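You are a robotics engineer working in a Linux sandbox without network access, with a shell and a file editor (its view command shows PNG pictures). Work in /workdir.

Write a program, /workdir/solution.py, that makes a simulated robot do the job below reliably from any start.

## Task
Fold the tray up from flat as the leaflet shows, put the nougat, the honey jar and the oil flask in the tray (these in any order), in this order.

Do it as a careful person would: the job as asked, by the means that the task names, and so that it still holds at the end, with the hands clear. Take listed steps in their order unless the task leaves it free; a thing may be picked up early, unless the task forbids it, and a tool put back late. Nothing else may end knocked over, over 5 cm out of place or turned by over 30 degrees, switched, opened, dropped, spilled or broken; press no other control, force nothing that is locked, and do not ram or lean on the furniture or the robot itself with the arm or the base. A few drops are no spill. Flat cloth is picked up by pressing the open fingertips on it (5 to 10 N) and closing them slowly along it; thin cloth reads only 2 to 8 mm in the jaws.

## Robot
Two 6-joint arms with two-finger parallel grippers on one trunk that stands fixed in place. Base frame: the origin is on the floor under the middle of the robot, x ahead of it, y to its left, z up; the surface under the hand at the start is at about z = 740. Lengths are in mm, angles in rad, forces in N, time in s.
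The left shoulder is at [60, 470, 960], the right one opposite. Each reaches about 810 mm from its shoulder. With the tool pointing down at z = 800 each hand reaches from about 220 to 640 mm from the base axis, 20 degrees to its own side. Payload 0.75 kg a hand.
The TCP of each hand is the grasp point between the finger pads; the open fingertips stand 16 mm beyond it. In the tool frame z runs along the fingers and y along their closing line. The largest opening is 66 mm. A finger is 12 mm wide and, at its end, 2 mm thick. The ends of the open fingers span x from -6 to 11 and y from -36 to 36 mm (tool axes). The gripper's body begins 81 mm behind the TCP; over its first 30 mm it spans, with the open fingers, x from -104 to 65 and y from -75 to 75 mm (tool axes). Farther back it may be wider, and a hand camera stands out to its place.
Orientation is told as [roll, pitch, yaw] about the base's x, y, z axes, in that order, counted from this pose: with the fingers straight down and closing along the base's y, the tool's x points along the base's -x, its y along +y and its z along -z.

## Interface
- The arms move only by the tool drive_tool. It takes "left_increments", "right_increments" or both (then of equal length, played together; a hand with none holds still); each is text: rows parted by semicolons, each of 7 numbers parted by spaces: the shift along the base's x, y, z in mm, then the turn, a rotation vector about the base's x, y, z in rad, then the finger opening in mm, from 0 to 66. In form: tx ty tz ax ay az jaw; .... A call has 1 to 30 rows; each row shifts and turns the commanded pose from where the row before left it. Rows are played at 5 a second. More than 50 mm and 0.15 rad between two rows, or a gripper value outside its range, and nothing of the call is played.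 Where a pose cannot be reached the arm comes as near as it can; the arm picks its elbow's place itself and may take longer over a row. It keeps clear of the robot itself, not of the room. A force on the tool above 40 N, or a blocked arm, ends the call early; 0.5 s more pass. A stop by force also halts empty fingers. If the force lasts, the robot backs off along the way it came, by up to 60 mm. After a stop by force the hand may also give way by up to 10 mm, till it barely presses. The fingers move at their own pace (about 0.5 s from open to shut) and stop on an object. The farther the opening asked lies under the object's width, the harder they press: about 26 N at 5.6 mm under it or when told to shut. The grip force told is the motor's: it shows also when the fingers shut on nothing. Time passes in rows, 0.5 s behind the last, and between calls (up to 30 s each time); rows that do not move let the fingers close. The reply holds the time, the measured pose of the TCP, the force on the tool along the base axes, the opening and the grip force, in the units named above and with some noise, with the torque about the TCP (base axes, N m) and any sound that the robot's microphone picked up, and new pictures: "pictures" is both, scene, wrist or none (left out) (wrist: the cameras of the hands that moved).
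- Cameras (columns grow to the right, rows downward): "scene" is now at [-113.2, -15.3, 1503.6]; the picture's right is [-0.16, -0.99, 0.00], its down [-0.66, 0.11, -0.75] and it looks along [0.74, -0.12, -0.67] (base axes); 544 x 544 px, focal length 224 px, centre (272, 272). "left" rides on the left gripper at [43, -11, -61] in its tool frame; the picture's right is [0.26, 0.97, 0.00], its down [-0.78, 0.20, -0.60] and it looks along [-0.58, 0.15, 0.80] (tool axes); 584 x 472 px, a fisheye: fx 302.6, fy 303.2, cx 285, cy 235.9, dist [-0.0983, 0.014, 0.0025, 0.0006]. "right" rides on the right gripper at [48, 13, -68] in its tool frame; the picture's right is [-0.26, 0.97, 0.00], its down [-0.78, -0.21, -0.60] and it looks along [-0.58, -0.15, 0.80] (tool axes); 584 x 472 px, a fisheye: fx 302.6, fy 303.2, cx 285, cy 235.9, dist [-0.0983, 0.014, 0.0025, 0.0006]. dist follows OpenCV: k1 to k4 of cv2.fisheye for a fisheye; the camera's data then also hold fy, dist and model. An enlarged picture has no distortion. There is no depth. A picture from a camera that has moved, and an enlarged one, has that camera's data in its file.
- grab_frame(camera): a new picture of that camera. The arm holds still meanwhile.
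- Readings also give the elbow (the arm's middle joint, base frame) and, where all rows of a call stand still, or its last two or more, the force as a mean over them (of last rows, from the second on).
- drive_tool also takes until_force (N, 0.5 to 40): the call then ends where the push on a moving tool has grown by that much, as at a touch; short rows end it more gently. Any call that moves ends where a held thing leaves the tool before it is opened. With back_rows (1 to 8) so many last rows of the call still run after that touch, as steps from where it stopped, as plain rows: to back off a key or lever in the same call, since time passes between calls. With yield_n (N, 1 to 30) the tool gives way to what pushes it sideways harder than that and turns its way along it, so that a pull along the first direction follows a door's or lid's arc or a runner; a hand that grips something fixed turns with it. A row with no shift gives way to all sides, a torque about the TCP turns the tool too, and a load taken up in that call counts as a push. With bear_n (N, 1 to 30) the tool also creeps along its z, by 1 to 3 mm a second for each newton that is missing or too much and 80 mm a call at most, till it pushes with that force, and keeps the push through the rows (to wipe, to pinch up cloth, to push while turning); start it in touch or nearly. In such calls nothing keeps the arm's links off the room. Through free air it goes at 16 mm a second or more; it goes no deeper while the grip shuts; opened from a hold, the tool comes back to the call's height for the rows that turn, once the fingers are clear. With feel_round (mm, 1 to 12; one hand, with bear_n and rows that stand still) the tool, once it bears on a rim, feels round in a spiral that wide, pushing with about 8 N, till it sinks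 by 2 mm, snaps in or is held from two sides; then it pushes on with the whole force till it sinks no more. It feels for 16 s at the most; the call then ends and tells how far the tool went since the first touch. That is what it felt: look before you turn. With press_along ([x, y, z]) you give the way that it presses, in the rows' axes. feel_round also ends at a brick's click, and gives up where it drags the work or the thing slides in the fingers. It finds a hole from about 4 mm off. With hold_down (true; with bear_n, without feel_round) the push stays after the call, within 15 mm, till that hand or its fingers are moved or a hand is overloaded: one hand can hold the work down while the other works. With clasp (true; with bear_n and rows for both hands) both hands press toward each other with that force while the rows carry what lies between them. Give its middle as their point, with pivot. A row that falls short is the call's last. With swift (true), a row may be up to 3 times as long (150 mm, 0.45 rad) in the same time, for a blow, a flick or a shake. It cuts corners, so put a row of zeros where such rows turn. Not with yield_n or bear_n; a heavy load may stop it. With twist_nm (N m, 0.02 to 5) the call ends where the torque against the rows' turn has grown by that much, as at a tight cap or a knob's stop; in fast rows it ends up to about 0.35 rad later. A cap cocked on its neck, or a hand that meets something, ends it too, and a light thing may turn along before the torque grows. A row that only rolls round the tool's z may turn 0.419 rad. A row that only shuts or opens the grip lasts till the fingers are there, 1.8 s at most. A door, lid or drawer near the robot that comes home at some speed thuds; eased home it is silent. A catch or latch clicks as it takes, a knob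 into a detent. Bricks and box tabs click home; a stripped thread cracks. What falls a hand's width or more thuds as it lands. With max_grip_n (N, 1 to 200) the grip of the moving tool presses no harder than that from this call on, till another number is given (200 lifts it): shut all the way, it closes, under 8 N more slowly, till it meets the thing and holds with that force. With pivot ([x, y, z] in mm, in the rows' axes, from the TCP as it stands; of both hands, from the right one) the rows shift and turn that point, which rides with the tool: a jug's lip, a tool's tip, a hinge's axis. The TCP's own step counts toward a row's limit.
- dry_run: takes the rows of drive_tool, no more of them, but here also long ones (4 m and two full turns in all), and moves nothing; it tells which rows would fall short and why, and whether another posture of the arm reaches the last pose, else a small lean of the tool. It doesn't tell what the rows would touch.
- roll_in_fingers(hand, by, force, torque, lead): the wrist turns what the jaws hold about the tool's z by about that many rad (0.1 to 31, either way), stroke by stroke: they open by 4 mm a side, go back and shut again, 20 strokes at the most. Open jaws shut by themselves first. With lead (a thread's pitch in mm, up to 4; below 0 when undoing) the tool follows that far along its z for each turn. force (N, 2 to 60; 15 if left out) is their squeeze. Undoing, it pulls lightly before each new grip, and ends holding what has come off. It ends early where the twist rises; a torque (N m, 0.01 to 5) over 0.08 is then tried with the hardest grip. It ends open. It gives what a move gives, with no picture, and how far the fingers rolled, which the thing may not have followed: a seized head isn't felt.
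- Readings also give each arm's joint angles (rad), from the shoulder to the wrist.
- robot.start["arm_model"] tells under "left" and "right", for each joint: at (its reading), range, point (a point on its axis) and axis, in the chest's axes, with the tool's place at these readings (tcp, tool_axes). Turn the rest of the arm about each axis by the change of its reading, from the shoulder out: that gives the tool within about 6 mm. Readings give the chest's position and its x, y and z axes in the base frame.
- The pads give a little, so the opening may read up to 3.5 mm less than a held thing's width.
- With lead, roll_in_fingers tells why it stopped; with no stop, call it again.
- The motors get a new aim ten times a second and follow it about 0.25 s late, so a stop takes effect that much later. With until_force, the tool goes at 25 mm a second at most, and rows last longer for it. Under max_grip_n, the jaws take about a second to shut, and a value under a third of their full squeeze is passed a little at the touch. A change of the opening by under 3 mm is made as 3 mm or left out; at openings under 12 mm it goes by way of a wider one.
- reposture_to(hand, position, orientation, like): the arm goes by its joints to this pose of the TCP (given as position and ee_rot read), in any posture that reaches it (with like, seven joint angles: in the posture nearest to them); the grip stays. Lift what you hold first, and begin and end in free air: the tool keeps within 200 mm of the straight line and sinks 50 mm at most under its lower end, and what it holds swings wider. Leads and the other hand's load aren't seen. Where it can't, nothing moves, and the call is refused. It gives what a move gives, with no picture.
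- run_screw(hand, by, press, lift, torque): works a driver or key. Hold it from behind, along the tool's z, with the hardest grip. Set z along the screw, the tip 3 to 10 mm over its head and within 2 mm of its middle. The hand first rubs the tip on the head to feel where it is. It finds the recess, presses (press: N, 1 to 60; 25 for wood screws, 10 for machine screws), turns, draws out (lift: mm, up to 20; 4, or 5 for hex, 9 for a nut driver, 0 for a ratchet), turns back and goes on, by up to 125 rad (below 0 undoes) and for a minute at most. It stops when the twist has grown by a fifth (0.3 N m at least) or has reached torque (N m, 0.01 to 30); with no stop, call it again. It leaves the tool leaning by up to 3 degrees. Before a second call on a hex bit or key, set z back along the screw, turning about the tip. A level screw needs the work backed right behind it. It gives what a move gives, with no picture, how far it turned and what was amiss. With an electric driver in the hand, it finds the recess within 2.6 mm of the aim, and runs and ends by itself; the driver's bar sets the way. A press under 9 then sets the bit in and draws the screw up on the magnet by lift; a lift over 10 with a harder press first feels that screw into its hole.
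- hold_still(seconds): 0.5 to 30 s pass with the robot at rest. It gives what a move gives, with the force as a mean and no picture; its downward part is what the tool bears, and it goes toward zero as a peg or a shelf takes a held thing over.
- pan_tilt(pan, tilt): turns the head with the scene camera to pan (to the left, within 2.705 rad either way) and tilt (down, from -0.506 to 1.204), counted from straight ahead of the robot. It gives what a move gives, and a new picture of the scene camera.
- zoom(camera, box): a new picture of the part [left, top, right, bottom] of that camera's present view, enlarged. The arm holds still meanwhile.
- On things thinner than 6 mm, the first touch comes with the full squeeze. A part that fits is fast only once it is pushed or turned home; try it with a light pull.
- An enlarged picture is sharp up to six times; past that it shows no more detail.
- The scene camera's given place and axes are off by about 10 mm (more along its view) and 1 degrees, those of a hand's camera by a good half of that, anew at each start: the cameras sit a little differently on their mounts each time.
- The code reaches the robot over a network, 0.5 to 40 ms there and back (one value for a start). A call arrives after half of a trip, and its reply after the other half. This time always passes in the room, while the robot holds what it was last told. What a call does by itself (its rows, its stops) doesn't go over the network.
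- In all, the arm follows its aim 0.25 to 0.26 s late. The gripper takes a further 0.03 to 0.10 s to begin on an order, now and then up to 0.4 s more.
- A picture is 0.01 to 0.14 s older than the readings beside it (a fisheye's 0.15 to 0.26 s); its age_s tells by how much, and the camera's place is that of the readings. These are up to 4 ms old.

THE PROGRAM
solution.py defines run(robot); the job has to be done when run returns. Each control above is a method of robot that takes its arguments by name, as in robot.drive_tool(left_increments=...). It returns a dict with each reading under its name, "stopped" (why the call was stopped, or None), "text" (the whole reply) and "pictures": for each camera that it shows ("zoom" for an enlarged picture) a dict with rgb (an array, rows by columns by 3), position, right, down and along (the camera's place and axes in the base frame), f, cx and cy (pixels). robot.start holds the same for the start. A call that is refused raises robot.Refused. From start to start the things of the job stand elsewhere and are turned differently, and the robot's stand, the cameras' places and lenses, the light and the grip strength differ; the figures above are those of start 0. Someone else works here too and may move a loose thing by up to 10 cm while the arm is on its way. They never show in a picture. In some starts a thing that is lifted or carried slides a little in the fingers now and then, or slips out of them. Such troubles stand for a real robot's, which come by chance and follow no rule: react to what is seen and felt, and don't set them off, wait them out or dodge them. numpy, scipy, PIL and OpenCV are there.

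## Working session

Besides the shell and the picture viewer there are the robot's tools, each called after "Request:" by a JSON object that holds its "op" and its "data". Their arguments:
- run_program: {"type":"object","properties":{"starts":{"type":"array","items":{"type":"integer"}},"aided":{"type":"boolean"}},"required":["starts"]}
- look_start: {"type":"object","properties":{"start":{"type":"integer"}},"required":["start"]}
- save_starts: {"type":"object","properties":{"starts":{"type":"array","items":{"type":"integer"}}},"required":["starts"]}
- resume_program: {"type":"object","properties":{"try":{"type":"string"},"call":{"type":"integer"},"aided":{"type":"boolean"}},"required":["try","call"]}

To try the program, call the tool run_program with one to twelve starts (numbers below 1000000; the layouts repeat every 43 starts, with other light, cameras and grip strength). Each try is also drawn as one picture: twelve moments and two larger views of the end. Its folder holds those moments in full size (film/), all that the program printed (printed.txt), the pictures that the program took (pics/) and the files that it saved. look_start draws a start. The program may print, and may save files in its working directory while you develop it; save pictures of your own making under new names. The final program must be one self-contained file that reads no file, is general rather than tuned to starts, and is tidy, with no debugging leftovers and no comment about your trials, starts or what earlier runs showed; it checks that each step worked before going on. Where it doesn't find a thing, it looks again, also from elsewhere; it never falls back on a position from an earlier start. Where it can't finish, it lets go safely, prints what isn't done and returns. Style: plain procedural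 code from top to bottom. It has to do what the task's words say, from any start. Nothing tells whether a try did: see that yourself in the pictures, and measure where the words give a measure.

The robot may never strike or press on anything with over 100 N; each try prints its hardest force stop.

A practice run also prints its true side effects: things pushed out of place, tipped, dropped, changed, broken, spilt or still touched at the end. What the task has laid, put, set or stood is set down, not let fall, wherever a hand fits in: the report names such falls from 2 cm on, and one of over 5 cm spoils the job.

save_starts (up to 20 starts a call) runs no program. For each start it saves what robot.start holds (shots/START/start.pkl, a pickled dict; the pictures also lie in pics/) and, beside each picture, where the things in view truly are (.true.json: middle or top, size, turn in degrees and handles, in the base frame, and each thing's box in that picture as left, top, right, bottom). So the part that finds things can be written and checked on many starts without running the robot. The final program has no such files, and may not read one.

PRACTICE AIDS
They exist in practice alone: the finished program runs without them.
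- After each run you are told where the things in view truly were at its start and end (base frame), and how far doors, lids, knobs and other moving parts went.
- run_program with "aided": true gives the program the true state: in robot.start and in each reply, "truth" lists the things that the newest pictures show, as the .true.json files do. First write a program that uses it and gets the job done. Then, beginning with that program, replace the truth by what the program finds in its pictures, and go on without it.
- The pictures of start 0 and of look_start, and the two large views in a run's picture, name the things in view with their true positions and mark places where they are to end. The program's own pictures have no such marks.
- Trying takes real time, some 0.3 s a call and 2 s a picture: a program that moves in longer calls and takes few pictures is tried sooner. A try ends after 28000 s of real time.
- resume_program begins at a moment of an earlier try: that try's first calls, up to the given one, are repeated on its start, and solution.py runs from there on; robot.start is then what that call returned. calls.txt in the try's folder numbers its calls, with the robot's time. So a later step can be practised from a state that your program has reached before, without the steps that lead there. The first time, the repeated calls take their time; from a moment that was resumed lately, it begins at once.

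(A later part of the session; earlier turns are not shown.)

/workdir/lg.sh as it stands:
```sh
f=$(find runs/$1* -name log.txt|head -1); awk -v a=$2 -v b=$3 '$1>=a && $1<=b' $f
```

```bash
cd /workdir && cat runs/087_start32/printed.txt; sed -n 120,176p runs/083_start32/calls.txt | tr '\n' ';' | sed 's/ s drive_tool//g'; echo; sh lg.sh 084_start32 126 161
```

```text
{'stopped': None, 'left_position': [302.7, 83.3, 765.2], 'left_wrist_force': [-0.3, 0.6, -2.5], 'left_width': 66.0, 'right_position': [288.7, -65.9, 763.0], 'right_wrist_force': [2.6, 3.9, -4.2], 'right_width': 66.0, 'right_gripper_force': 0.1}
[('tray', [387.0, 4.0, 742.0], -91.0), ('tray right front ear', [293.0, -139.0, 742.0], 0.0), ('tray front wall', [294.0, 5.0, 742.0], 0.0)]
120 155.3;121 155.3 s zoom;122 155.5 s zoom;123 155.6 s zoom;124 160.1;125 161.3;126 162.6;127 163.4;128 164.1;129 168.9;130 169.9 s hold_still;131 170.0 s grab_frame;132 171.1 s hold_still;133 171.1 s grab_frame;134 172.5;135 173.6 s hold_still;136 173.6 s grab_frame;137 174.7 s hold_still;138 174.7 s grab_frame;139 176.5;140 178.3;141 180.6;142 181.7 s hold_still;143 181.7 s grab_frame;144 182.8 s hold_still;145 182.8 s grab_frame;146 187.6;147 187.7 s zoom;148 187.8 s zoom;149 187.8 s zoom;150 191.9;151 192.9 s hold_still;152 192.9 s grab_frame;153 194.0 s hold_still;154 194.0 s grab_frame;155 195.4;156 196.4 s hold_still;157 196.5 s grab_frame;158 197.5 s hold_still;159 197.6 s grab_frame;160 201.8;161 202.8 s hold_still;162 202.8 s grab_frame;163 203.9 s hold_still;164 203.9 s grab_frame;165 205.6;166 206.7 s hold_still;167 206.7 s grab_frame;168 207.8 s hold_still;169 207.8 s grab_frame;170 210.6;171 211.6 s hold_still;172 211.6 s grab_frame;173 212.7 s hold_still;174 212.8 s grab_frame;175 213.9;176 214.7;
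126 slide_blank l n15 aim 145 -93 70 err 1.6 5.5 -6.6 rot 1.4 -0.5 0.4 F 0 0 0 | 3 5 2 jaw 0 0.0 24 
126 slide_blank r n14 aim -145 -93 70 err -4.2 2.9 0.5 rot 0.8 0.2 -0.1 F 0 0 0 | 0 -0 1 jaw 0 0.0 26 
127 slide_blank l n3 aim 145 -93 12 err 0.0 2.4 -4.0 rot 0.1 0.1 -0.2 F 0 0 0 | -0 -2 2 jaw 0 0.0 23 
127 slide_blank r n3 aim -145 -93 12 err -6.0 2.4 -0.1 rot 0.6 0.4 0.0 F 0 0 0 | -3 1 2 jaw 0 0.0 26 
128 slide_blank l n3 aim 145 -91 2 err -0.1 -0.0 0.3 rot 0.2 0.2 -0.1 F 0 0 -4 0 0 0| 5 7 17 jaw 0 0.0 24 
128 slide_blank r n4 aim -151 -91 2 err 1.4 -0.6 -1.2 rot -0.1 -0.3 0.1 F 0 0 -4 0 0 0| -4 2 6 jaw 0 0.0 26 
129 slide_blank l n1 aim 145 -91 2 err 0.0 -0.1 -0.0 rot -0.0 -0.0 0.0 F 0 0 -14 1 1 12| 4 8 16 jaw 0 0.0 24 
129 slide_blank r n1 aim -150 -91 1 err -0.0 0.0 -0.2 rot 0.3 -0.1 0.1 F 0 0 -14 0 0 3| -3 0 17 jaw 0 0.0 26 
130 slide_blank l n1 aim 145 -91 2 err 0.0 -0.1 -0.0 rot 0.1 0.1 -0.0 F 0 0 -14 1 2 14| 4 5 14 jaw 0 0.0 23 
130 slide_blank r n1 aim -150 -91 1 err 0.0 -0.0 -0.2 rot 0.4 0.0 0.1 F 0 0 -14 0 0 5| -1 0 16 jaw 0 0.0 26 
131 slide_blank l n21 aim 479 145 2 err 5.9 6.8 -0.3 rot 0.3 0.1 0.8 F 0 0 -9 -1 1 9| -5 5 8 jaw 0 0.0 24 
131 slide_blank r n21 aim 479 -150 1 err 0.1 0.8 -0.3 rot 0.5 0.3 -0.5 F 0 0 -9 0 0 4| -8 -4 15 jaw 0 0.0 26 
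133 learn left 98 [  1.1 -11.    0.6] [-0.1 -0.   2.3] [ 0. -0. -0.  0. -0.  0. -0. -0. -0.  0.  0.  0.]
135 learn right 49 [3.1 0.2 2.4] [ 0.3 -0.2  0.1] [ 0. -0.  0. -0. -0.  0. -0. -0. -0.  0.  0.  0.]
136 slide_blank l n4 aim 491 151 3 err 1.8 1.6 0.1 rot 0.1 -0.2 0.1 F 0 0 -9 -1 1 8| -4 1 7 jaw 0 0.0 24 
136 slide_blank r n4 aim 502 -148 1 err -10.1 -0.4 -2.8 rot -0.3 2.2 -0.1 F 0 0 -9 0 0 4| -21 -15 24 jaw 0 0.0 25 
138 learn left 94 [-1.5 -0.4  0. ] [-0.1 -0.   0.6] [-0. -0. -0.  0. -0.  0. -0. -0. -0.  0.  0.  0.]
140 learn right 47 [0.4 0.4 0.4] [ 0.  -0.1  0.1] [-0. -0. -0. -0. -0. -0. -0. -0. -0.  0.  0.  0.]
141 >   # 141 row 4 (right hand): the force on the tool passed its limit at 41 N (the re
141 slide_blank l n4 aim 491 151 3 err -1.2 -1.1 0.2 rot -0.1 0.4 -0.0 F 0 0 -9 -1 1 7| -3 1 3 jaw 0 0.0 24 STOP
141 slide_blank r n4 aim 506 -149 -1 err -15.1 3.6 0.4 rot -0.2 2.1 0.4 F 0 0 -9 0 0 4| 3 2 5 jaw 0 0.0 0 STOP
143 learn left 100 [1.6 0.7 0.1] [-0.  0.  1.] [ 0. -0.  0.  0. -0.  0. -0. -0. -0.  0.  0.  0.]
145 learn right 47 [0.5 0.1 0.1] [-0.  0.  0.] [ 0. -0.  0.  0. -0. -0. -0. -0. -0.  0.  0.  0.]
146 slide_blank l n4 aim 492 151 3 err 8.6 10.8 -0.3 rot 0.2 -0.3 1.0 F 0 0 -9 -1 1 6| -5 5 5 jaw 0 0.0 23 
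146 slide_blank r n4 aim 510 -144 -0 err -8.4 -3.2 -0.4 rot -0.8 1.4 0.2 F 0 0 -9 0 0 3| -17 -11 20 jaw 0 0.0 0 
148 learn left 98 [-0.7 -3.8  0.2] [-0.  -0.   0.4] [ 0. -0.  0.  0. -0.  0. -0. -0. -0.  0.  0.  0.]
150 learn right 47 [ 0.5 -0.1  0.2] [-0.  -0.1 -0. ] [ 0. -0. -0. -0. -0. -0. -0. -0. -0.  0.  0.  0.]
151 rise l n6 aim 154 -111 70 err -0.5 -1.6 -5.7 rot 0.1 -0.1 0.0 F 0 0 0 | -1 -1 -4 jaw 0 0.0 24 
152 rise r n6 aim -146 -132 70 err -3.6 -3.3 -7.9 rot 0.2 0.3 0.0 F 0 0 0 | 1 -2 -4 jaw 0 0.0 0 
153 calibrate l n10 aim 220 -60 120 err -1.3 -3.8 5.5 rot 0.8 1.4 -0.4 F 0 0 0 | -3 -7 -2 jaw 66 66.0 0 
153 calibrate r n8 aim -220 -60 120 err 0.5 -4.0 10.8 rot 0.4 -1.4 0.3 F 0 0 0 | 5 -5 -2 jaw 66 66.0 0 
155 learn left 160 [-0.4 -2.1 -0.1] [-0.1 -0.2 -0.1] [ 0. -0.  0. -0.  0.  0.  0.  0.  0. -0. -0. -0.]
157 learn right 183 [-0.7  0.  -0.5] [-0.1 -0.1  0.2] [ 0. -0.  0.  0.  0. -0. -0. -0. -0.  0.  0.  0.]
158 stand_by l n22 aim 330 240 400 err 5.1 -2.0 4.9 rot 1.8 0.1 -0.6 F 0 0 0 | 0 -1 -3 jaw 66 66.0 0 
158 stand_by r n19 aim 330 -240 400 err 5.2 4.0 10.9 rot -2.9 -0.6 0.9 F 0 0 0 | 0 -1 -3 jaw 66 66.0 0 
159 search scene [  0.9 380.   12.    1.5]
161 spot nougat scene {'score': 0.54, 'lying': 0.0, 'turn': 0.0, 'at': [578.0, 486.0]} [0.54, 0.0]
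161 spot honey jar scene {'score': 0.56, 'lying': 0.0, 'turn': 0.0, 'at': [438.0, 488.0]} [0.56, 0.57]
161 spot oil flask scene {'score': 0.59, 'lying': 0.0, 'turn': 0.0, 'at': [336.0, -488.0]} [0.59, 0.59]
161 > slid #161 t203   | tray 381 11 87 
```

Request:
{"op": "resume_program", "data": {"try": "083_start32", "call": 174, "aided": true}}

```text
start 32: the program ran to its end; ended at 213 s after 2 calls; force stops 0; side effects: none; picture: runs/093_start32/film.png
truly, at the start (base frame, mm): tray middle [240.0, 7.0, 741.0], turned -109.0 degrees; nougat middle [489.0, 172.0, 756.0], turned -127.0 degrees; tray inside top [243.0, 5.0, 743.0], turned -109.0 degrees; honey jar middle [407.0, 320.0, 772.0], turned -64.0 degrees; oil flask middle [285.0, -402.0, 803.0], turned -158.0 degrees; tray left back ear middle [374.0, 112.0, 741.0], turned to 0.0 degrees (shut 90.0, open 0.0); tray left inner wall middle [308.0, 199.0, 741.0], turned to 0.0 degrees (shut 90.0, open 0.0); tray left wall top middle [298.0, 171.0, 741.0], turned to 0.0 degrees (shut 90.0, open 0.0); tray left outer wall middle [288.0, 143.0, 741.0], turned to 0.0 degrees (shut 90.0, open 0.0); tray right back ear middle [278.0, -160.0, 741.0], turned to 0.0 degrees (shut 90.0, open 0.0); tray left front ear middle [201.0, 173.0, 741.0], turned to 0.0 degrees (shut 90.0, open 0.0); tray back wall middle [327.0, -24.0, 741.0], turned to 0.0 degrees (shut 90.0, open 0.0); tray right outer wall middle [191.0, -130.0, 741.0], turned to 0.0 degrees (shut 90.0, open 0.0); tray right wall top middle [181.0, -158.0, 741.0], turned to 0.0 degrees (shut 90.0, open 0.0); gift tray leaflet middle [667.0, 80.0, 873.0], turned -89.0 degrees; tray right inner wall middle [172.0, -186.0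, 741.0], turned to 0.0 degrees (shut 90.0, open 0.0)
truly, at the end (base frame, mm): tray middle [387.0, 4.0, 742.0], turned -91.0 degrees; nougat middle [558.0, 491.0, 756.0], turned -180.0 degrees; tray inside top [391.0, 3.0, 743.0], turned -91.0 degrees; honey jar middle [400.0, 490.0, 772.0], turned -34.0 degrees; oil flask middle [340.0, -491.0, 803.0], turned 172.0 degrees; tray left front ear middle [298.0, 150.0, 742.0], turned to 0.0 degrees (shut 90.0, open 0.0); tray right front ear middle [293.0, -139.0, 742.0], turned to 0.0 degrees (shut 90.0, open 0.0); tray front wall middle [294.0, 5.0, 742.0], turned to 0.0 degrees (shut 90.0, open 0.0); tray left outer wall middle [389.0, 149.0, 742.0], turned to 0.0 degrees (shut 90.0, open 0.0); tray right outer wall middle [385.0, -141.0, 742.0], turned to 0.0 degrees (shut 90.0, open 0.0); tray left wall top middle [390.0, 178.0, 742.0], turned to 0.0 degrees (shut 90.0, open 0.0); tray right wall top middle [384.0, -171.0, 742.0], turned to 0.0 degrees (shut 90.0, open 0.0); tray left inner wall middle [390.0, 208.0, 742.0], turned to 0.0 degrees (shut 90.0, open 0.0); tray right inner wall middle [384.0, -201.0, 742.0], turned to 0.0 degrees (shut 90.0, open 0.0); tray left back ear middle [481.0, 146.0, 742.0], turned to -0.0 degrees (shut 90.0, open 0.0); tray right back ear middle [476.0, -142.0, 742.0], turned to -0.0 degrees (shut 90.0, open 0.0)
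truly, parts that move: tray left back ear turns from 90 (shut) to 0 (open) degrees: 0 at the start, 0 to 0 on the way, -0 at the end; tray left inner wall turns from 90 (shut) to 0 (open) degrees: 0 at the start, 0 to 0 on the way, 0 at the end; tray left wall top turns from 90 (shut) to 0 (open) degrees: 0 at the start, 0 to 0 on the way, 0 at the end; tray left outer wall turns from 90 (shut) to 0 (open) degrees: 0 at the start, 0 to 0 on the way, 0 at the end; tray right back ear turns from 90 (shut) to 0 (open) degrees: 0 at the start, -0.1 to 0 on the way, -0 at the end; tray left front ear turns from 90 (shut) to 0 (open) degrees: 0 at the start, 0 to 0 on the way, 0 at the end; tray back wall turns from 90 (shut) to 0 (open) degrees: 0 at the start, -0.2 to 0 on the way, -0.2 at the end; tray right outer wall turns from 90 (shut) to 0 (open) degrees: 0 at the start, 0 to 0 on the way, 0 at the end
{'stopped': None, 'left_position': [300.4, 85.0, 793.7], 'left_wrist_force': [0.9, -1.3, 1.8], 'left_width': 66.0, 'right_position': [289.4, -64.6, 790.9], 'right_wrist_force': [0.9, 0.9, 2.3], 'right_width': 66.0, 'right_gripper_force': 0.1}
[('tray', [387.0, 4.0, 742.0], -91.0), ('tray right outer wall', [385.0, -141.0, 742.0], 0.0), ('tray right back ear', [476.0, -142.0, 742.0], -0.0)]
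```

Request:
{"op": "resume_program", "data": {"try": "083_start32", "call": 234, "aided": true}}

```text
start 32: the program ran to its end; ended at 281 s after 2 calls; force stops 0; side effects: wg tray is still touched; picture: runs/094_start32/film.png
truly, at the start (base frame, mm): tray middle [240.0, 7.0, 741.0], turned -109.0 degrees; nougat middle [489.0, 172.0, 756.0], turned -127.0 degrees; tray inside top [243.0, 5.0, 743.0], turned -109.0 degrees; honey jar middle [407.0, 320.0, 772.0], turned -64.0 degrees; oil flask middle [285.0, -402.0, 803.0], turned -158.0 degrees; tray left back ear middle [374.0, 112.0, 741.0], turned to 0.0 degrees (shut 90.0, open 0.0); tray left inner wall middle [308.0, 199.0, 741.0], turned to 0.0 degrees (shut 90.0, open 0.0); tray left wall top middle [298.0, 171.0, 741.0], turned to 0.0 degrees (shut 90.0, open 0.0); tray left outer wall middle [288.0, 143.0, 741.0], turned to 0.0 degrees (shut 90.0, open 0.0); tray right back ear middle [278.0, -160.0, 741.0], turned to 0.0 degrees (shut 90.0, open 0.0); tray left front ear middle [201.0, 173.0, 741.0], turned to 0.0 degrees (shut 90.0, open 0.0); tray back wall middle [327.0, -24.0, 741.0], turned to 0.0 degrees (shut 90.0, open 0.0); tray right outer wall middle [191.0, -130.0, 741.0], turned to 0.0 degrees (shut 90.0, open 0.0); tray right wall top middle [181.0, -158.0, 741.0], turned to 0.0 degrees (shut 90.0, open 0.0); gift tray leaflet middle [667.0, 80.0, 873.0], turned -89.0 degrees; tray right inner wall middle [172.0, -186.0, 741.0], turned to 0.0 degrees (shut 90.0, open 0.0)
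truly, at the end (base frame, mm): tray middle [392.0, 19.0, 741.0], turned -89.0 degrees; nougat middle [558.0, 491.0, 756.0], turned -180.0 degrees; tray inside top [396.0, 19.0, 743.0], turned -89.0 degrees; honey jar middle [400.0, 490.0, 772.0], turned -34.0 degrees; oil flask middle [340.0, -491.0, 803.0], turned 172.0 degrees; tray back wall middle [485.0, 21.0, 742.0], turned to 0.0 degrees (shut 90.0, open 0.0); tray right front ear middle [305.0, -127.0, 750.0], turned to 5.6 degrees (shut 90.0, open 0.0); tray front wall middle [300.0, 17.0, 748.0], turned to 13.3 degrees (shut 90.0, open 0.0); tray left outer wall middle [389.0, 164.0, 742.0], turned to 0.0 degrees (shut 90.0, open 0.0); tray left back ear middle [480.0, 166.0, 742.0], turned to 1.3 degrees (shut 90.0, open 0.0); tray right outer wall middle [395.0, -126.0, 744.0], turned to 6.1 degrees (shut 90.0, open 0.0); tray right wall top middle [396.0, -155.0, 748.0], turned to 1.0 degrees (shut 90.0, open 0.0); tray left wall top middle [388.0, 194.0, 742.0], turned to 0.4 degrees (shut 90.0, open 0.0); tray right back ear middle [487.0, -123.0, 742.0], turned to 1.3 degrees (shut 90.0, open 0.0); tray left front ear middle [298.0, 161.0, 747.0], turned to -0.5 degrees (shut 90.0, open 0.0); tray right inner wall middle [397.0, -184.0, 752.0], turned to 1.1 degrees (shut 90.0, open 0.0)
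truly, parts that move: tray left back ear turns from 90 (shut) to 0 (open) degrees: 0 at the start, 0 to 1.3 on the way, 1.3 at the end; tray left inner wall turns from 90 (shut) to 0 (open) degrees: 0 at the start, 0 to 0.4 on the way, 0.4 at the end; tray left wall top turns from 90 (shut) to 0 (open) degrees: 0 at the start, 0 to 0.4 on the way, 0.4 at the end; tray left outer wall turns from 90 (shut) to 0 (open) degrees: 0 at the start, 0 to 0.1 on the way, 0 at the end; tray right back ear turns from 90 (shut) to 0 (open) degrees: 0 at the start, 0 to 8.9 on the way, 1.3 at the end; tray left front ear turns from 90 (shut) to 0 (open) degrees: 0 at the start, -0.5 to 0 on the way, -0.5 at the end; tray back wall turns from 90 (shut) to 0 (open) degrees: 0 at the start, -0.2 to 0 on the way, 0 at the end; tray right outer wall turns from 90 (shut) to 0 (open) degrees: 0 at the start, 0 to 21.6 on the way, 6.1 at the end
{'stopped': None, 'left_position': [423.3, 36.8, 762.4], 'left_wrist_force': [4.0, -6.4, 22.0], 'left_width': 0.0, 'right_position': [282.9, -68.7, 836.9], 'right_wrist_force': [2.5, 2.9, -2.1], 'right_width': 51.8, 'right_gripper_force': 0.1}
[('tray', [392.0, 19.0, 741.0], -89.0), ('tray back wall', [485.0, 21.0, 742.0], 0.0), ('tray right outer wall', [395.0, -126.0, 744.0], 6.1), ('tray right back ear', [487.0, -123.0, 742.0], 1.3)]
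```

```bash
cd /workdir && sed -n 174,260p runs/083_start32/calls.txt | tr '\n' ';' | sed 's/ s drive_tool//g'; sh lg.sh 084_start32 231 266
```

```text
174 212.8 s grab_frame;175 213.9;176 214.7;177 215.8;178 216.6;179 217.3;180 218.0;181 219.2;182 219.9;183 220.6;184 222.0;185 222.7;186 223.9;187 224.6;188 226.3;189 227.5;190 228.2;191 229.0;192 229.7;193 231.0;194 232.2;195 232.9;196 233.7;197 235.4;198 236.1;199 237.6;200 238.5;201 239.5;202 240.8;203 241.9;204 242.7;205 243.4;206 244.2;207 245.0;208 246.3;209 247.5;210 248.2;211 250.0;212 250.7;213 252.1;214 253.6;215 255.0;216 256.0;217 256.9;218 258.3;219 262.8 s hold_still;220 263.7;221 264.7;222 265.8;223 267.8;224 269.5;225 271.4;226 272.4 s hold_still;227 272.4 s grab_frame;228 275.8;229 277.6;230 278.3;231 279.1;232 279.8;233 280.8 s hold_still;234 280.9 s grab_frame;235 282.7;236 283.6;237 284.4;238 285.5;239 286.6;240 288.0;241 289.3;242 290.3;243 291.4;244 292.4;245 293.1;246 293.9;247 294.6;248 295.3;249 296.1;250 296.8;251 297.5;252 298.3;253 299.2;254 300.2;255 306.7 s hold_still;256 309.1;257 310.6;258 312.5;259 314.8;260 315.8 s hold_still;231 raise_wall r n6 aim -75 126 75 err -0.5 -3.8 2.2 rot -0.3 -0.3 0.1 F 0 0 0 | 6 -3 -3 jaw 52 51.5 0 
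233 learn right 119 [0.5 0.6 0.2] [-0.1 -0.  -0.2] [ 1. -0. -0.  0.  0.  0.  0.  0.  0.  0.  0.  0.]
234 hold_down l n10 aim 20 -20 14 err 0.9 -3.0 2.9 rot -0.6 0.4 -0.1 F 0 0 0 | 1 0 2 jaw 0 10.2 0 
235 hold_down l n5 aim 21 -23 2 err 0.1 -0.8 1.0 rot -0.2 0.1 0.1 F 0 0 -8 0 0 0| 4 1 15 jaw 0 0.0 16 
236 hold_down l n1 aim 21 -24 3 err 0.0 -0.1 -0.1 rot -0.3 0.1 0.1 F 0 0 -25 0 0 10| -1 -2 20 jaw 0 0.0 16 
237 hold_down l n1 aim 21 -24 3 err 0.1 -0.1 -0.1 rot -0.3 0.1 -0.0 F 0 0 -25 0 0 7| -3 -3 22 jaw 0 0.0 16 
238 hold_down l n1 aim 21 -24 3 err 0.2 -0.0 -0.1 rot -0.4 -0.0 0.0 F 0 0 -25 0 0 5| -4 -3 23 jaw 0 0.0 16 
240 learn right 119 [0.1 0.5 0.2] [-0. -0.  0.] [-0. -0. -0.  0.  0.  0.  0.  0.  0.  0.  0.  0.]
241 raise_wall r n5 aim -30 124 13 err -2.8 1.8 1.0 rot -0.7 0.0 0.4 F 0 0 0 | -3 1 2 jaw 52 51.5 0 
242 raise_wall r n1 aim -30 124 5 err -0.5 1.8 -0.0 rot -0.1 0.0 0.6 F 0 0 0 | -5 2 3 jaw 52 51.5 0 
243 raise_wall r n3 aim -30 116 9 err 0.6 0.6 -0.6 rot 0.1 0.2 0.0 F -0 -5 2 0 0 0| -3 5 -2 jaw 52 52.1 2 
244 raise_wall r n3 aim -30 110 21 err 0.8 2.7 -3.3 rot 0.4 0.3 0.5 F 0 -6 2 0 0 0| -1 6 -5 jaw 52 52.1 3 
244 raise_wall l n1 aim 21 -24 3 err 0.4 -0.1 -0.1 rot -0.6 -0.2 -0.1 F 0 4 -25 0 0 3| -3 -7 27 jaw 0 0.0 16 
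245 raise_wall r n4 aim -30 101 31 err 0.8 2.5 -1.8 rot 0.3 -0.1 -0.1 F 0 -6 2 0 0 0| 0 6 -6 jaw 52 52.5 3 
245 raise_wall l n1 aim 21 -24 3 err 0.4 -0.1 -0.1 rot -0.5 -0.2 -0.2 F 0 4 -25 0 0 5| 1 -3 25 jaw 0 0.0 15 
246 raise_wall r n4 aim -30 85 41 err 0.6 -4.6 2.6 rot -0.4 -0.2 -0.8 F 0 -6 2 0 0 0| 1 5 -7 jaw 52 52.1 2 
246 raise_wall l n1 aim 21 -24 3 err 0.3 -0.1 -0.1 rot -0.5 -0.2 -0.2 F 0 4 -25 0 0 4| -1 -5 26 jaw 0 0.0 16 
247 raise_wall r n3 aim -30 68 45 err 0.5 -0.7 2.2 rot -0.4 -0.3 -0.0 F 0 -6 0 0 0 0| -5 8 2 jaw 52 52.1 2 
247 raise_wall l n1 aim 21 -24 3 err 0.3 -0.1 -0.1 rot -0.5 -0.2 -0.2 F 0 4 -25 0 0 5| 0 -3 24 jaw 0 0.0 16 
248 raise_wall r n3 aim -30 53 43 err 0.5 -1.8 1.8 rot 0.5 -0.3 -0.8 F 0 -6 -2 0 0 0| -4 7 5 jaw 52 52.1 2 
248 raise_wall l n1 aim 21 -24 3 err 0.4 -0.1 -0.1 rot -0.5 -0.2 -0.2 F 0 4 -25 0 0 5| -2 -5 25 jaw 0 0.0 16 
249 raise_wall r n2 aim -30 45 39 err 0.3 -0.6 1.6 rot -0.1 -0.2 0.1 F -0 -5 -3 0 0 0| -3 7 6 jaw 52 51.8 2 
249 raise_wall l n1 aim 21 -24 3 err 0.3 -0.1 -0.1 rot -0.5 -0.2 -0.2 F 0 4 -25 0 0 5| -1 -5 26 jaw 0 0.0 15 
250 raise_wall r n1 aim -30 41 36 err -0.5 -0.9 0.1 rot 0.1 0.0 -0.2 F 0 -5 -4 0 0 0| -2 6 8 jaw 52 51.8 0 
250 raise_wall l n1 aim 21 -24 3 err 0.3 -0.1 -0.1 rot -0.5 -0.2 -0.2 F 0 4 -25 0 0 5| 1 -3 25 jaw 0 0.0 16 
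251 raise_wall r n1 aim -30 38 34 err -0.5 -1.1 -0.5 rot -0.2 -0.0 -0.1 F 0 -4 -4 0 0 0| -4 5 8 jaw 52 51.8 1 
251 raise_wall l n1 aim 21 -24 3 err 0.3 -0.1 -0.1 rot -0.5 -0.2 -0.2 F 0 4 -25 0 0 5| 0 -3 25 jaw 0 0.0 16 
252 raise_wall r n1 aim -30 35 32 err -0.4 -0.3 0.2 rot 0.2 0.2 0.3 F -0 -4 -4 0 0 0| -7 7 9 jaw 52 51.8 2 
252 raise_wall l n1 aim 21 -24 3 err 0.4 -0.1 -0.1 rot -0.5 -0.2 -0.2 F 0 4 -25 0 0 5| -2 -7 25 jaw 0 0.0 16 
253 raise_wall r n1 aim -30 34 30 err -0.5 -0.6 0.3 rot -0.1 0.0 0.1 F 0 -4 -5 0 0 0| -7 6 11 jaw 52 51.8 2 
253 raise_wall l n1 aim 21 -24 3 err 0.4 -0.1 -0.1 rot -0.5 -0.2 -0.2 F 0 4 -25 0 0 5| 1 -3 25 jaw 0 0.0 17 
254 raise_wall r n1 aim -30 33 29 err -0.3 0.1 1.3 rot -0.0 -0.1 0.3 F -0 -4 -5 0 0 0| -12 10 14 jaw 52 52.1 3 
254 raise_wall l n1 aim 21 -24 3 err 0.5 -0.1 -0.3 rot -0.5 -0.2 -0.3 F 0 4 -25 0 0 5| 1 -3 25 jaw 0 0.0 16 
255 raise_wall r n1 aim -30 32 28 err 0.6 0.1 2.2 rot -0.3 -0.1 0.4 F -0 -4 -5 0 0 0| -16 11 18 jaw 52 52.5 3 
255 raise_wall l n1 aim 21 -24 3 err 0.3 -0.2 -0.1 rot -0.6 -0.2 -0.3 F 0 4 -25 0 0 5| 0 -3 22 jaw 0 0.0 17 
256 raise_wall r n1 aim -30 32 27 err 1.8 0.1 3.4 rot -0.3 -0.3 0.1 F 0 -3 -5 0 0 0| -10 8 19 jaw 52 52.5 4 
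256 raise_wall l n1 aim 21 -24 3 err 0.3 -0.4 -0.3 rot -0.6 -0.0 -0.3 F 0 4 -25 0 0 3| -1 -8 27 jaw 0 0.0 16 
257 raise_wall r n1 aim -30 31 26 err 3.2 0.6 4.0 rot -0.5 -0.4 -0.2 F 0 -3 -5 0 0 0| -5 4 23 jaw 52 52.5 4 
257 raise_wall l n1 aim 21 -24 3 err 0.3 -0.3 -0.3 rot -0.7 -0.0 -0.4 F 0 4 -25 0 0 5| -2 -6 25 jaw 0 0.0 16 
258 raise_wall r n2 aim -30 30 24 err 4.0 1.0 5.1 rot -0.1 -0.5 0.0 F 0 -3 -5 0 0 0| -6 6 26 jaw 52 52.5 3 
258 raise_wall l n1 aim 21 -24 3 err 0.3 -0.2 -0.2 rot -0.8 -0.2 -0.4 F 0 4 -25 0 0 5| -2 -5 24 jaw 0 0.0 16 
259 raise_wall r n2 aim -30 29 23 err 6.4 2.1 6.0 rot -0.3 -0.9 -0.2 F 0 -3 -5 0 0 0| 2 3 27 jaw 52 52.1 2 
259 raise_wall l n1 aim 21 -24 3 err 0.2 -0.3 -0.2 rot -0.9 -0.3 -0.7 F 0 4 -25 0 0 4| -3 -6 26 jaw 0 0.0 16 
260 raise_wall r n2 aim -30 28 22 err 6.3 2.5 6.7 rot -0.4 -0.8 0.9 F 0 -3 -5 0 0 0| 4 2 30 jaw 52 51.8 1 
260 raise_wall l n1 aim 21 -24 3 err 0.3 -0.1 -0.2 rot -1.1 -0.4 -0.9 F 0 4 -25 0 0 5| -5 -7 24 jaw 0 0.0 16 
261 > top #261 t330 tip [-24  31  28] F [ 3  3 32] w 51.8 N=144 LN=-22 RN=-22 | tray 382 9 87 
262 raise_wall r n9 aim -30 89 39 err 1.9 0.7 -3.2 rot 0.1 0.1 -0.4 F 0 0 0 | 6 -3 -3 jaw 52 51.5 0 
262 raise_wall l n1 aim 21 -24 3 err 0.1 -0.0 -0.0 rot -1.0 -0.4 -0.5 F 0 0 -25 0 0 5| -1 -2 26 jaw 0 0.0 16 
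263 rise r n5 aim -24 64 90 err 0.6 -0.3 -4.9 rot 0.3 -0.0 -0.3 F 0 0 0 | -0 -1 -3 jaw 52 51.5 0 
264 rise l n7 aim 17 -23 90 err 1.1 2.0 -9.2 rot 0.7 -0.6 0.3 F 0 0 0 | -0 0 -4 jaw 0 0.0 16 
264 > back #264 t336 tip [-27  89  83] F [ 1  1 -4] w 51.5 N=86 LN=-9 RN=-9 | tray 381 10 87 
265 view_end r n8 aim -205 0 125 err 4.9 -0.0 8.5 rot -0.1 -0.6 0.3 F 0 0 0 | 3 -4 -2 jaw 66 66.0 0 
```

Request:
{"op": "resume_program", "data": {"try": "083_start32", "call": 222, "aided": true}}

```text
start 32: the program ran to its end; ended at 266 s after 2 calls; force stops 0; side effects: wg tray is still touched; wg tray front is still touched; picture: runs/095_start32/film.png
truly, at the start (base frame, mm): tray middle [240.0, 7.0, 741.0], turned -109.0 degrees; nougat middle [489.0, 172.0, 756.0], turned -127.0 degrees; tray inside top [243.0, 5.0, 743.0], turned -109.0 degrees; honey jar middle [407.0, 320.0, 772.0], turned -64.0 degrees; oil flask middle [285.0, -402.0, 803.0], turned -158.0 degrees; tray left back ear middle [374.0, 112.0, 741.0], turned to 0.0 degrees (shut 90.0, open 0.0); tray left inner wall middle [308.0, 199.0, 741.0], turned to 0.0 degrees (shut 90.0, open 0.0); tray left wall top middle [298.0, 171.0, 741.0], turned to 0.0 degrees (shut 90.0, open 0.0); tray left outer wall middle [288.0, 143.0, 741.0], turned to 0.0 degrees (shut 90.0, open 0.0); tray right back ear middle [278.0, -160.0, 741.0], turned to 0.0 degrees (shut 90.0, open 0.0); tray left front ear middle [201.0, 173.0, 741.0], turned to 0.0 degrees (shut 90.0, open 0.0); tray back wall middle [327.0, -24.0, 741.0], turned to 0.0 degrees (shut 90.0, open 0.0); tray right outer wall middle [191.0, -130.0, 741.0], turned to 0.0 degrees (shut 90.0, open 0.0); tray right wall top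 middle [181.0, -158.0, 741.0], turned to 0.0 degrees (shut 90.0, open 0.0); gift tray leaflet middle [667.0, 80.0, 873.0], turned -89.0 degrees; tray right inner wall middle [172.0, -186.0, 741.0], turned to 0.0 degrees (shut 90.0, open 0.0)
truly, at the end (base frame, mm): tray middle [390.0, 5.0, 742.0], turned -91.0 degrees; nougat middle [558.0, 491.0, 756.0], turned -180.0 degrees; tray inside top [394.0, 5.0, 743.0], turned -91.0 degrees; honey jar middle [400.0, 490.0, 772.0], turned -34.0 degrees; oil flask middle [340.0, -491.0, 803.0], turned 172.0 degrees; tray right front ear middle [296.0, -138.0, 748.0], turned to 0.0 degrees (shut 90.0, open 0.0); tray left front ear middle [302.0, 151.0, 748.0], turned to 0.0 degrees (shut 90.0, open 0.0); tray front wall middle [298.0, 7.0, 749.0], turned to 16.0 degrees (shut 90.0, open 0.0); tray right outer wall middle [387.0, -140.0, 742.0], turned to 0.1 degrees (shut 90.0, open 0.0); tray left outer wall middle [393.0, 150.0, 742.0], turned to 0.0 degrees (shut 90.0, open 0.0); tray right wall top middle [386.0, -170.0, 742.0], turned to -0.0 degrees (shut 90.0, open 0.0); tray left wall top middle [394.0, 180.0, 742.0], turned to 0.0 degrees (shut 90.0, open 0.0); tray right inner wall middle [385.0, -199.0, 742.0], turned to -0.0 degrees (shut 90.0, open 0.0); tray left inner wall middle [394.0, 209.0, 742.0], turned to 0.0 degrees (shut 90.0, open 0.0); tray right back ear middle [479.0, -142.0, 742.0], turned to 0.0 degrees (shut 90.0, open 0.0); tray left back ear middle [485.0, 147.0, 742.0], turned to 0.0 degrees (shut 90.0, open 0.0)
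truly, parts that move: tray left back ear turns from 90 (shut) to 0 (open) degrees: 0 at the start, 0 to 0 on the way, 0 at the end; tray left inner wall turns from 90 (shut) to 0 (open) degrees: 0 at the start, 0 to 0 on the way, 0 at the end; tray left wall top turns from 90 (shut) to 0 (open) degrees: 0 at the start, 0 to 0 on the way, 0 at the end; tray left outer wall turns from 90 (shut) to 0 (open) degrees: 0 at the start, 0 to 0.1 on the way, 0 at the end; tray right back ear turns from 90 (shut) to 0 (open) degrees: 0 at the start, 0 to 0 on the way, 0 at the end; tray left front ear turns from 90 (shut) to 0 (open) degrees: 0 at the start, 0 to 0 on the way, 0 at the end; tray back wall turns from 90 (shut) to 0 (open) degrees: 0 at the start, -0.2 to 0 on the way, -0 at the end; tray right outer wall turns from 90 (shut) to 0 (open) degrees: 0 at the start, 0 to 0.1 on the way, 0.1 at the end
{'stopped': None, 'left_position': [305.6, 85.5, 775.8], 'left_wrist_force': [0.3, -1.3, -1.4], 'left_width': 65.3, 'right_position': [294.0, -73.3, 769.1], 'right_wrist_force': [1.2, 2.4, -3.0], 'right_width': 66.0, 'right_gripper_force': 0.1}
[('tray', [390.0, 5.0, 742.0], -91.0), ('tray right outer wall', [387.0, -140.0, 742.0], 0.1), ('tray right back ear', [479.0, -142.0, 742.0], 0.0)]
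```

Request:
{"op": "resume_program", "data": {"try": "083_start32", "call": 223, "aided": true}}

```text
start 32: the program ran to its end; ended at 268 s after 2 calls; force stops 0; side effects: wg tray is still touched; wg tray front is still touched; picture: runs/096_start32/film.png
truly, at the start (base frame, mm): tray middle [240.0, 7.0, 741.0], turned -109.0 degrees; nougat middle [489.0, 172.0, 756.0], turned -127.0 degrees; tray inside top [243.0, 5.0, 743.0], turned -109.0 degrees; honey jar middle [407.0, 320.0, 772.0], turned -64.0 degrees; oil flask middle [285.0, -402.0, 803.0], turned -158.0 degrees; tray left back ear middle [374.0, 112.0, 741.0], turned to 0.0 degrees (shut 90.0, open 0.0); tray left inner wall middle [308.0, 199.0, 741.0], turned to 0.0 degrees (shut 90.0, open 0.0); tray left wall top middle [298.0, 171.0, 741.0], turned to 0.0 degrees (shut 90.0, open 0.0); tray left outer wall middle [288.0, 143.0, 741.0], turned to 0.0 degrees (shut 90.0, open 0.0); tray right back ear middle [278.0, -160.0, 741.0], turned to 0.0 degrees (shut 90.0, open 0.0); tray left front ear middle [201.0, 173.0, 741.0], turned to 0.0 degrees (shut 90.0, open 0.0); tray back wall middle [327.0, -24.0, 741.0], turned to 0.0 degrees (shut 90.0, open 0.0); tray right outer wall middle [191.0, -130.0, 741.0], turned to 0.0 degrees (shut 90.0, open 0.0); tray right wall top middle [181.0, -158.0, 741.0], turned to 0.0 degrees (shut 90.0, open 0.0); gift tray leaflet middle [667.0, 80.0, 873.0], turned -89.0 degrees; tray right inner wall middle [172.0, -186.0, 741.0], turned to 0.0 degrees (shut 90.0, open 0.0)
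truly, at the end (base frame, mm): tray middle [390.0, 10.0, 791.0], turned -88.0 degrees; nougat middle [558.0, 491.0, 756.0], turned -180.0 degrees; tray inside top [394.0, 10.0, 793.0], turned -88.0 degrees; honey jar middle [400.0, 490.0, 772.0], turned -34.0 degrees; oil flask middle [340.0, -491.0, 803.0], turned 172.0 degrees; tray left front ear middle [294.0, 144.0, 839.0], turned to 0.0 degrees (shut 90.0, open 0.0); tray right front ear middle [303.0, -127.0, 743.0], turned to 20.3 degrees (shut 90.0, open 0.0); tray front wall middle [297.0, 9.0, 786.0], turned to 6.3 degrees (shut 90.0, open 0.0); tray left outer wall middle [385.0, 145.0, 845.0], turned to 0.0 degrees (shut 90.0, open 0.0); tray right outer wall middle [393.0, -126.0, 747.0], turned to 21.7 degrees (shut 90.0, open 0.0); tray left wall top middle [384.0, 173.0, 856.0], turned to 0.0 degrees (shut 90.0, open 0.0); tray right wall top middle [393.0, -156.0, 747.0], turned to -0.0 degrees (shut 90.0, open 0.0); tray left inner wall middle [383.0, 200.0, 866.0], turned to 0.0 degrees (shut 90.0, open 0.0); tray right inner wall middle [393.0, -186.0, 747.0], turned to -0.0 degrees (shut 90.0, open 0.0); tray left back ear middle [477.0, 144.0, 852.0], turned to 0.0 degrees (shut 90.0, open 0.0); tray right back ear middle [485.0, -126.0, 750.0], turned to 8.9 degrees (shut 90.0, open 0.0)
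truly, parts that move: tray left back ear turns from 90 (shut) to 0 (open) degrees: 0 at the start, 0 to 0 on the way, 0 at the end; tray left inner wall turns from 90 (shut) to 0 (open) degrees: 0 at the start, 0 to 0 on the way, 0 at the end; tray left wall top turns from 90 (shut) to 0 (open) degrees: 0 at the start, 0 to 0 on the way, 0 at the end; tray left outer wall turns from 90 (shut) to 0 (open) degrees: 0 at the start, 0 to 0 on the way, 0 at the end; tray right back ear turns from 90 (shut) to 0 (open) degrees: 0 at the start, 0 to 8.9 on the way, 8.9 at the end; tray left front ear turns from 90 (shut) to 0 (open) degrees: 0 at the start, 0 to 0 on the way, 0 at the end; tray back wall turns from 90 (shut) to 0 (open) degrees: 0 at the start, 0 to 0 on the way, 0 at the end; tray right outer wall turns from 90 (shut) to 0 (open) degrees: 0 at the start, 0 to 21.7 on the way, 21.7 at the end
{'stopped': None, 'left_position': [300.6, 84.0, 849.0], 'left_wrist_force': [0.9, -4.9, -10.2], 'left_width': 66.0, 'right_position': [297.3, -68.6, 780.7], 'right_wrist_force': [0.0, 1.7, 7.4], 'right_width': 65.3, 'right_gripper_force': 0.1}
[('tray', [390.0, 10.0, 791.0], -88.0), ('tray right outer wall', [393.0, -126.0, 747.0], 21.6), ('tray right back ear', [485.0, -126.0, 750.0], 8.9)]
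```

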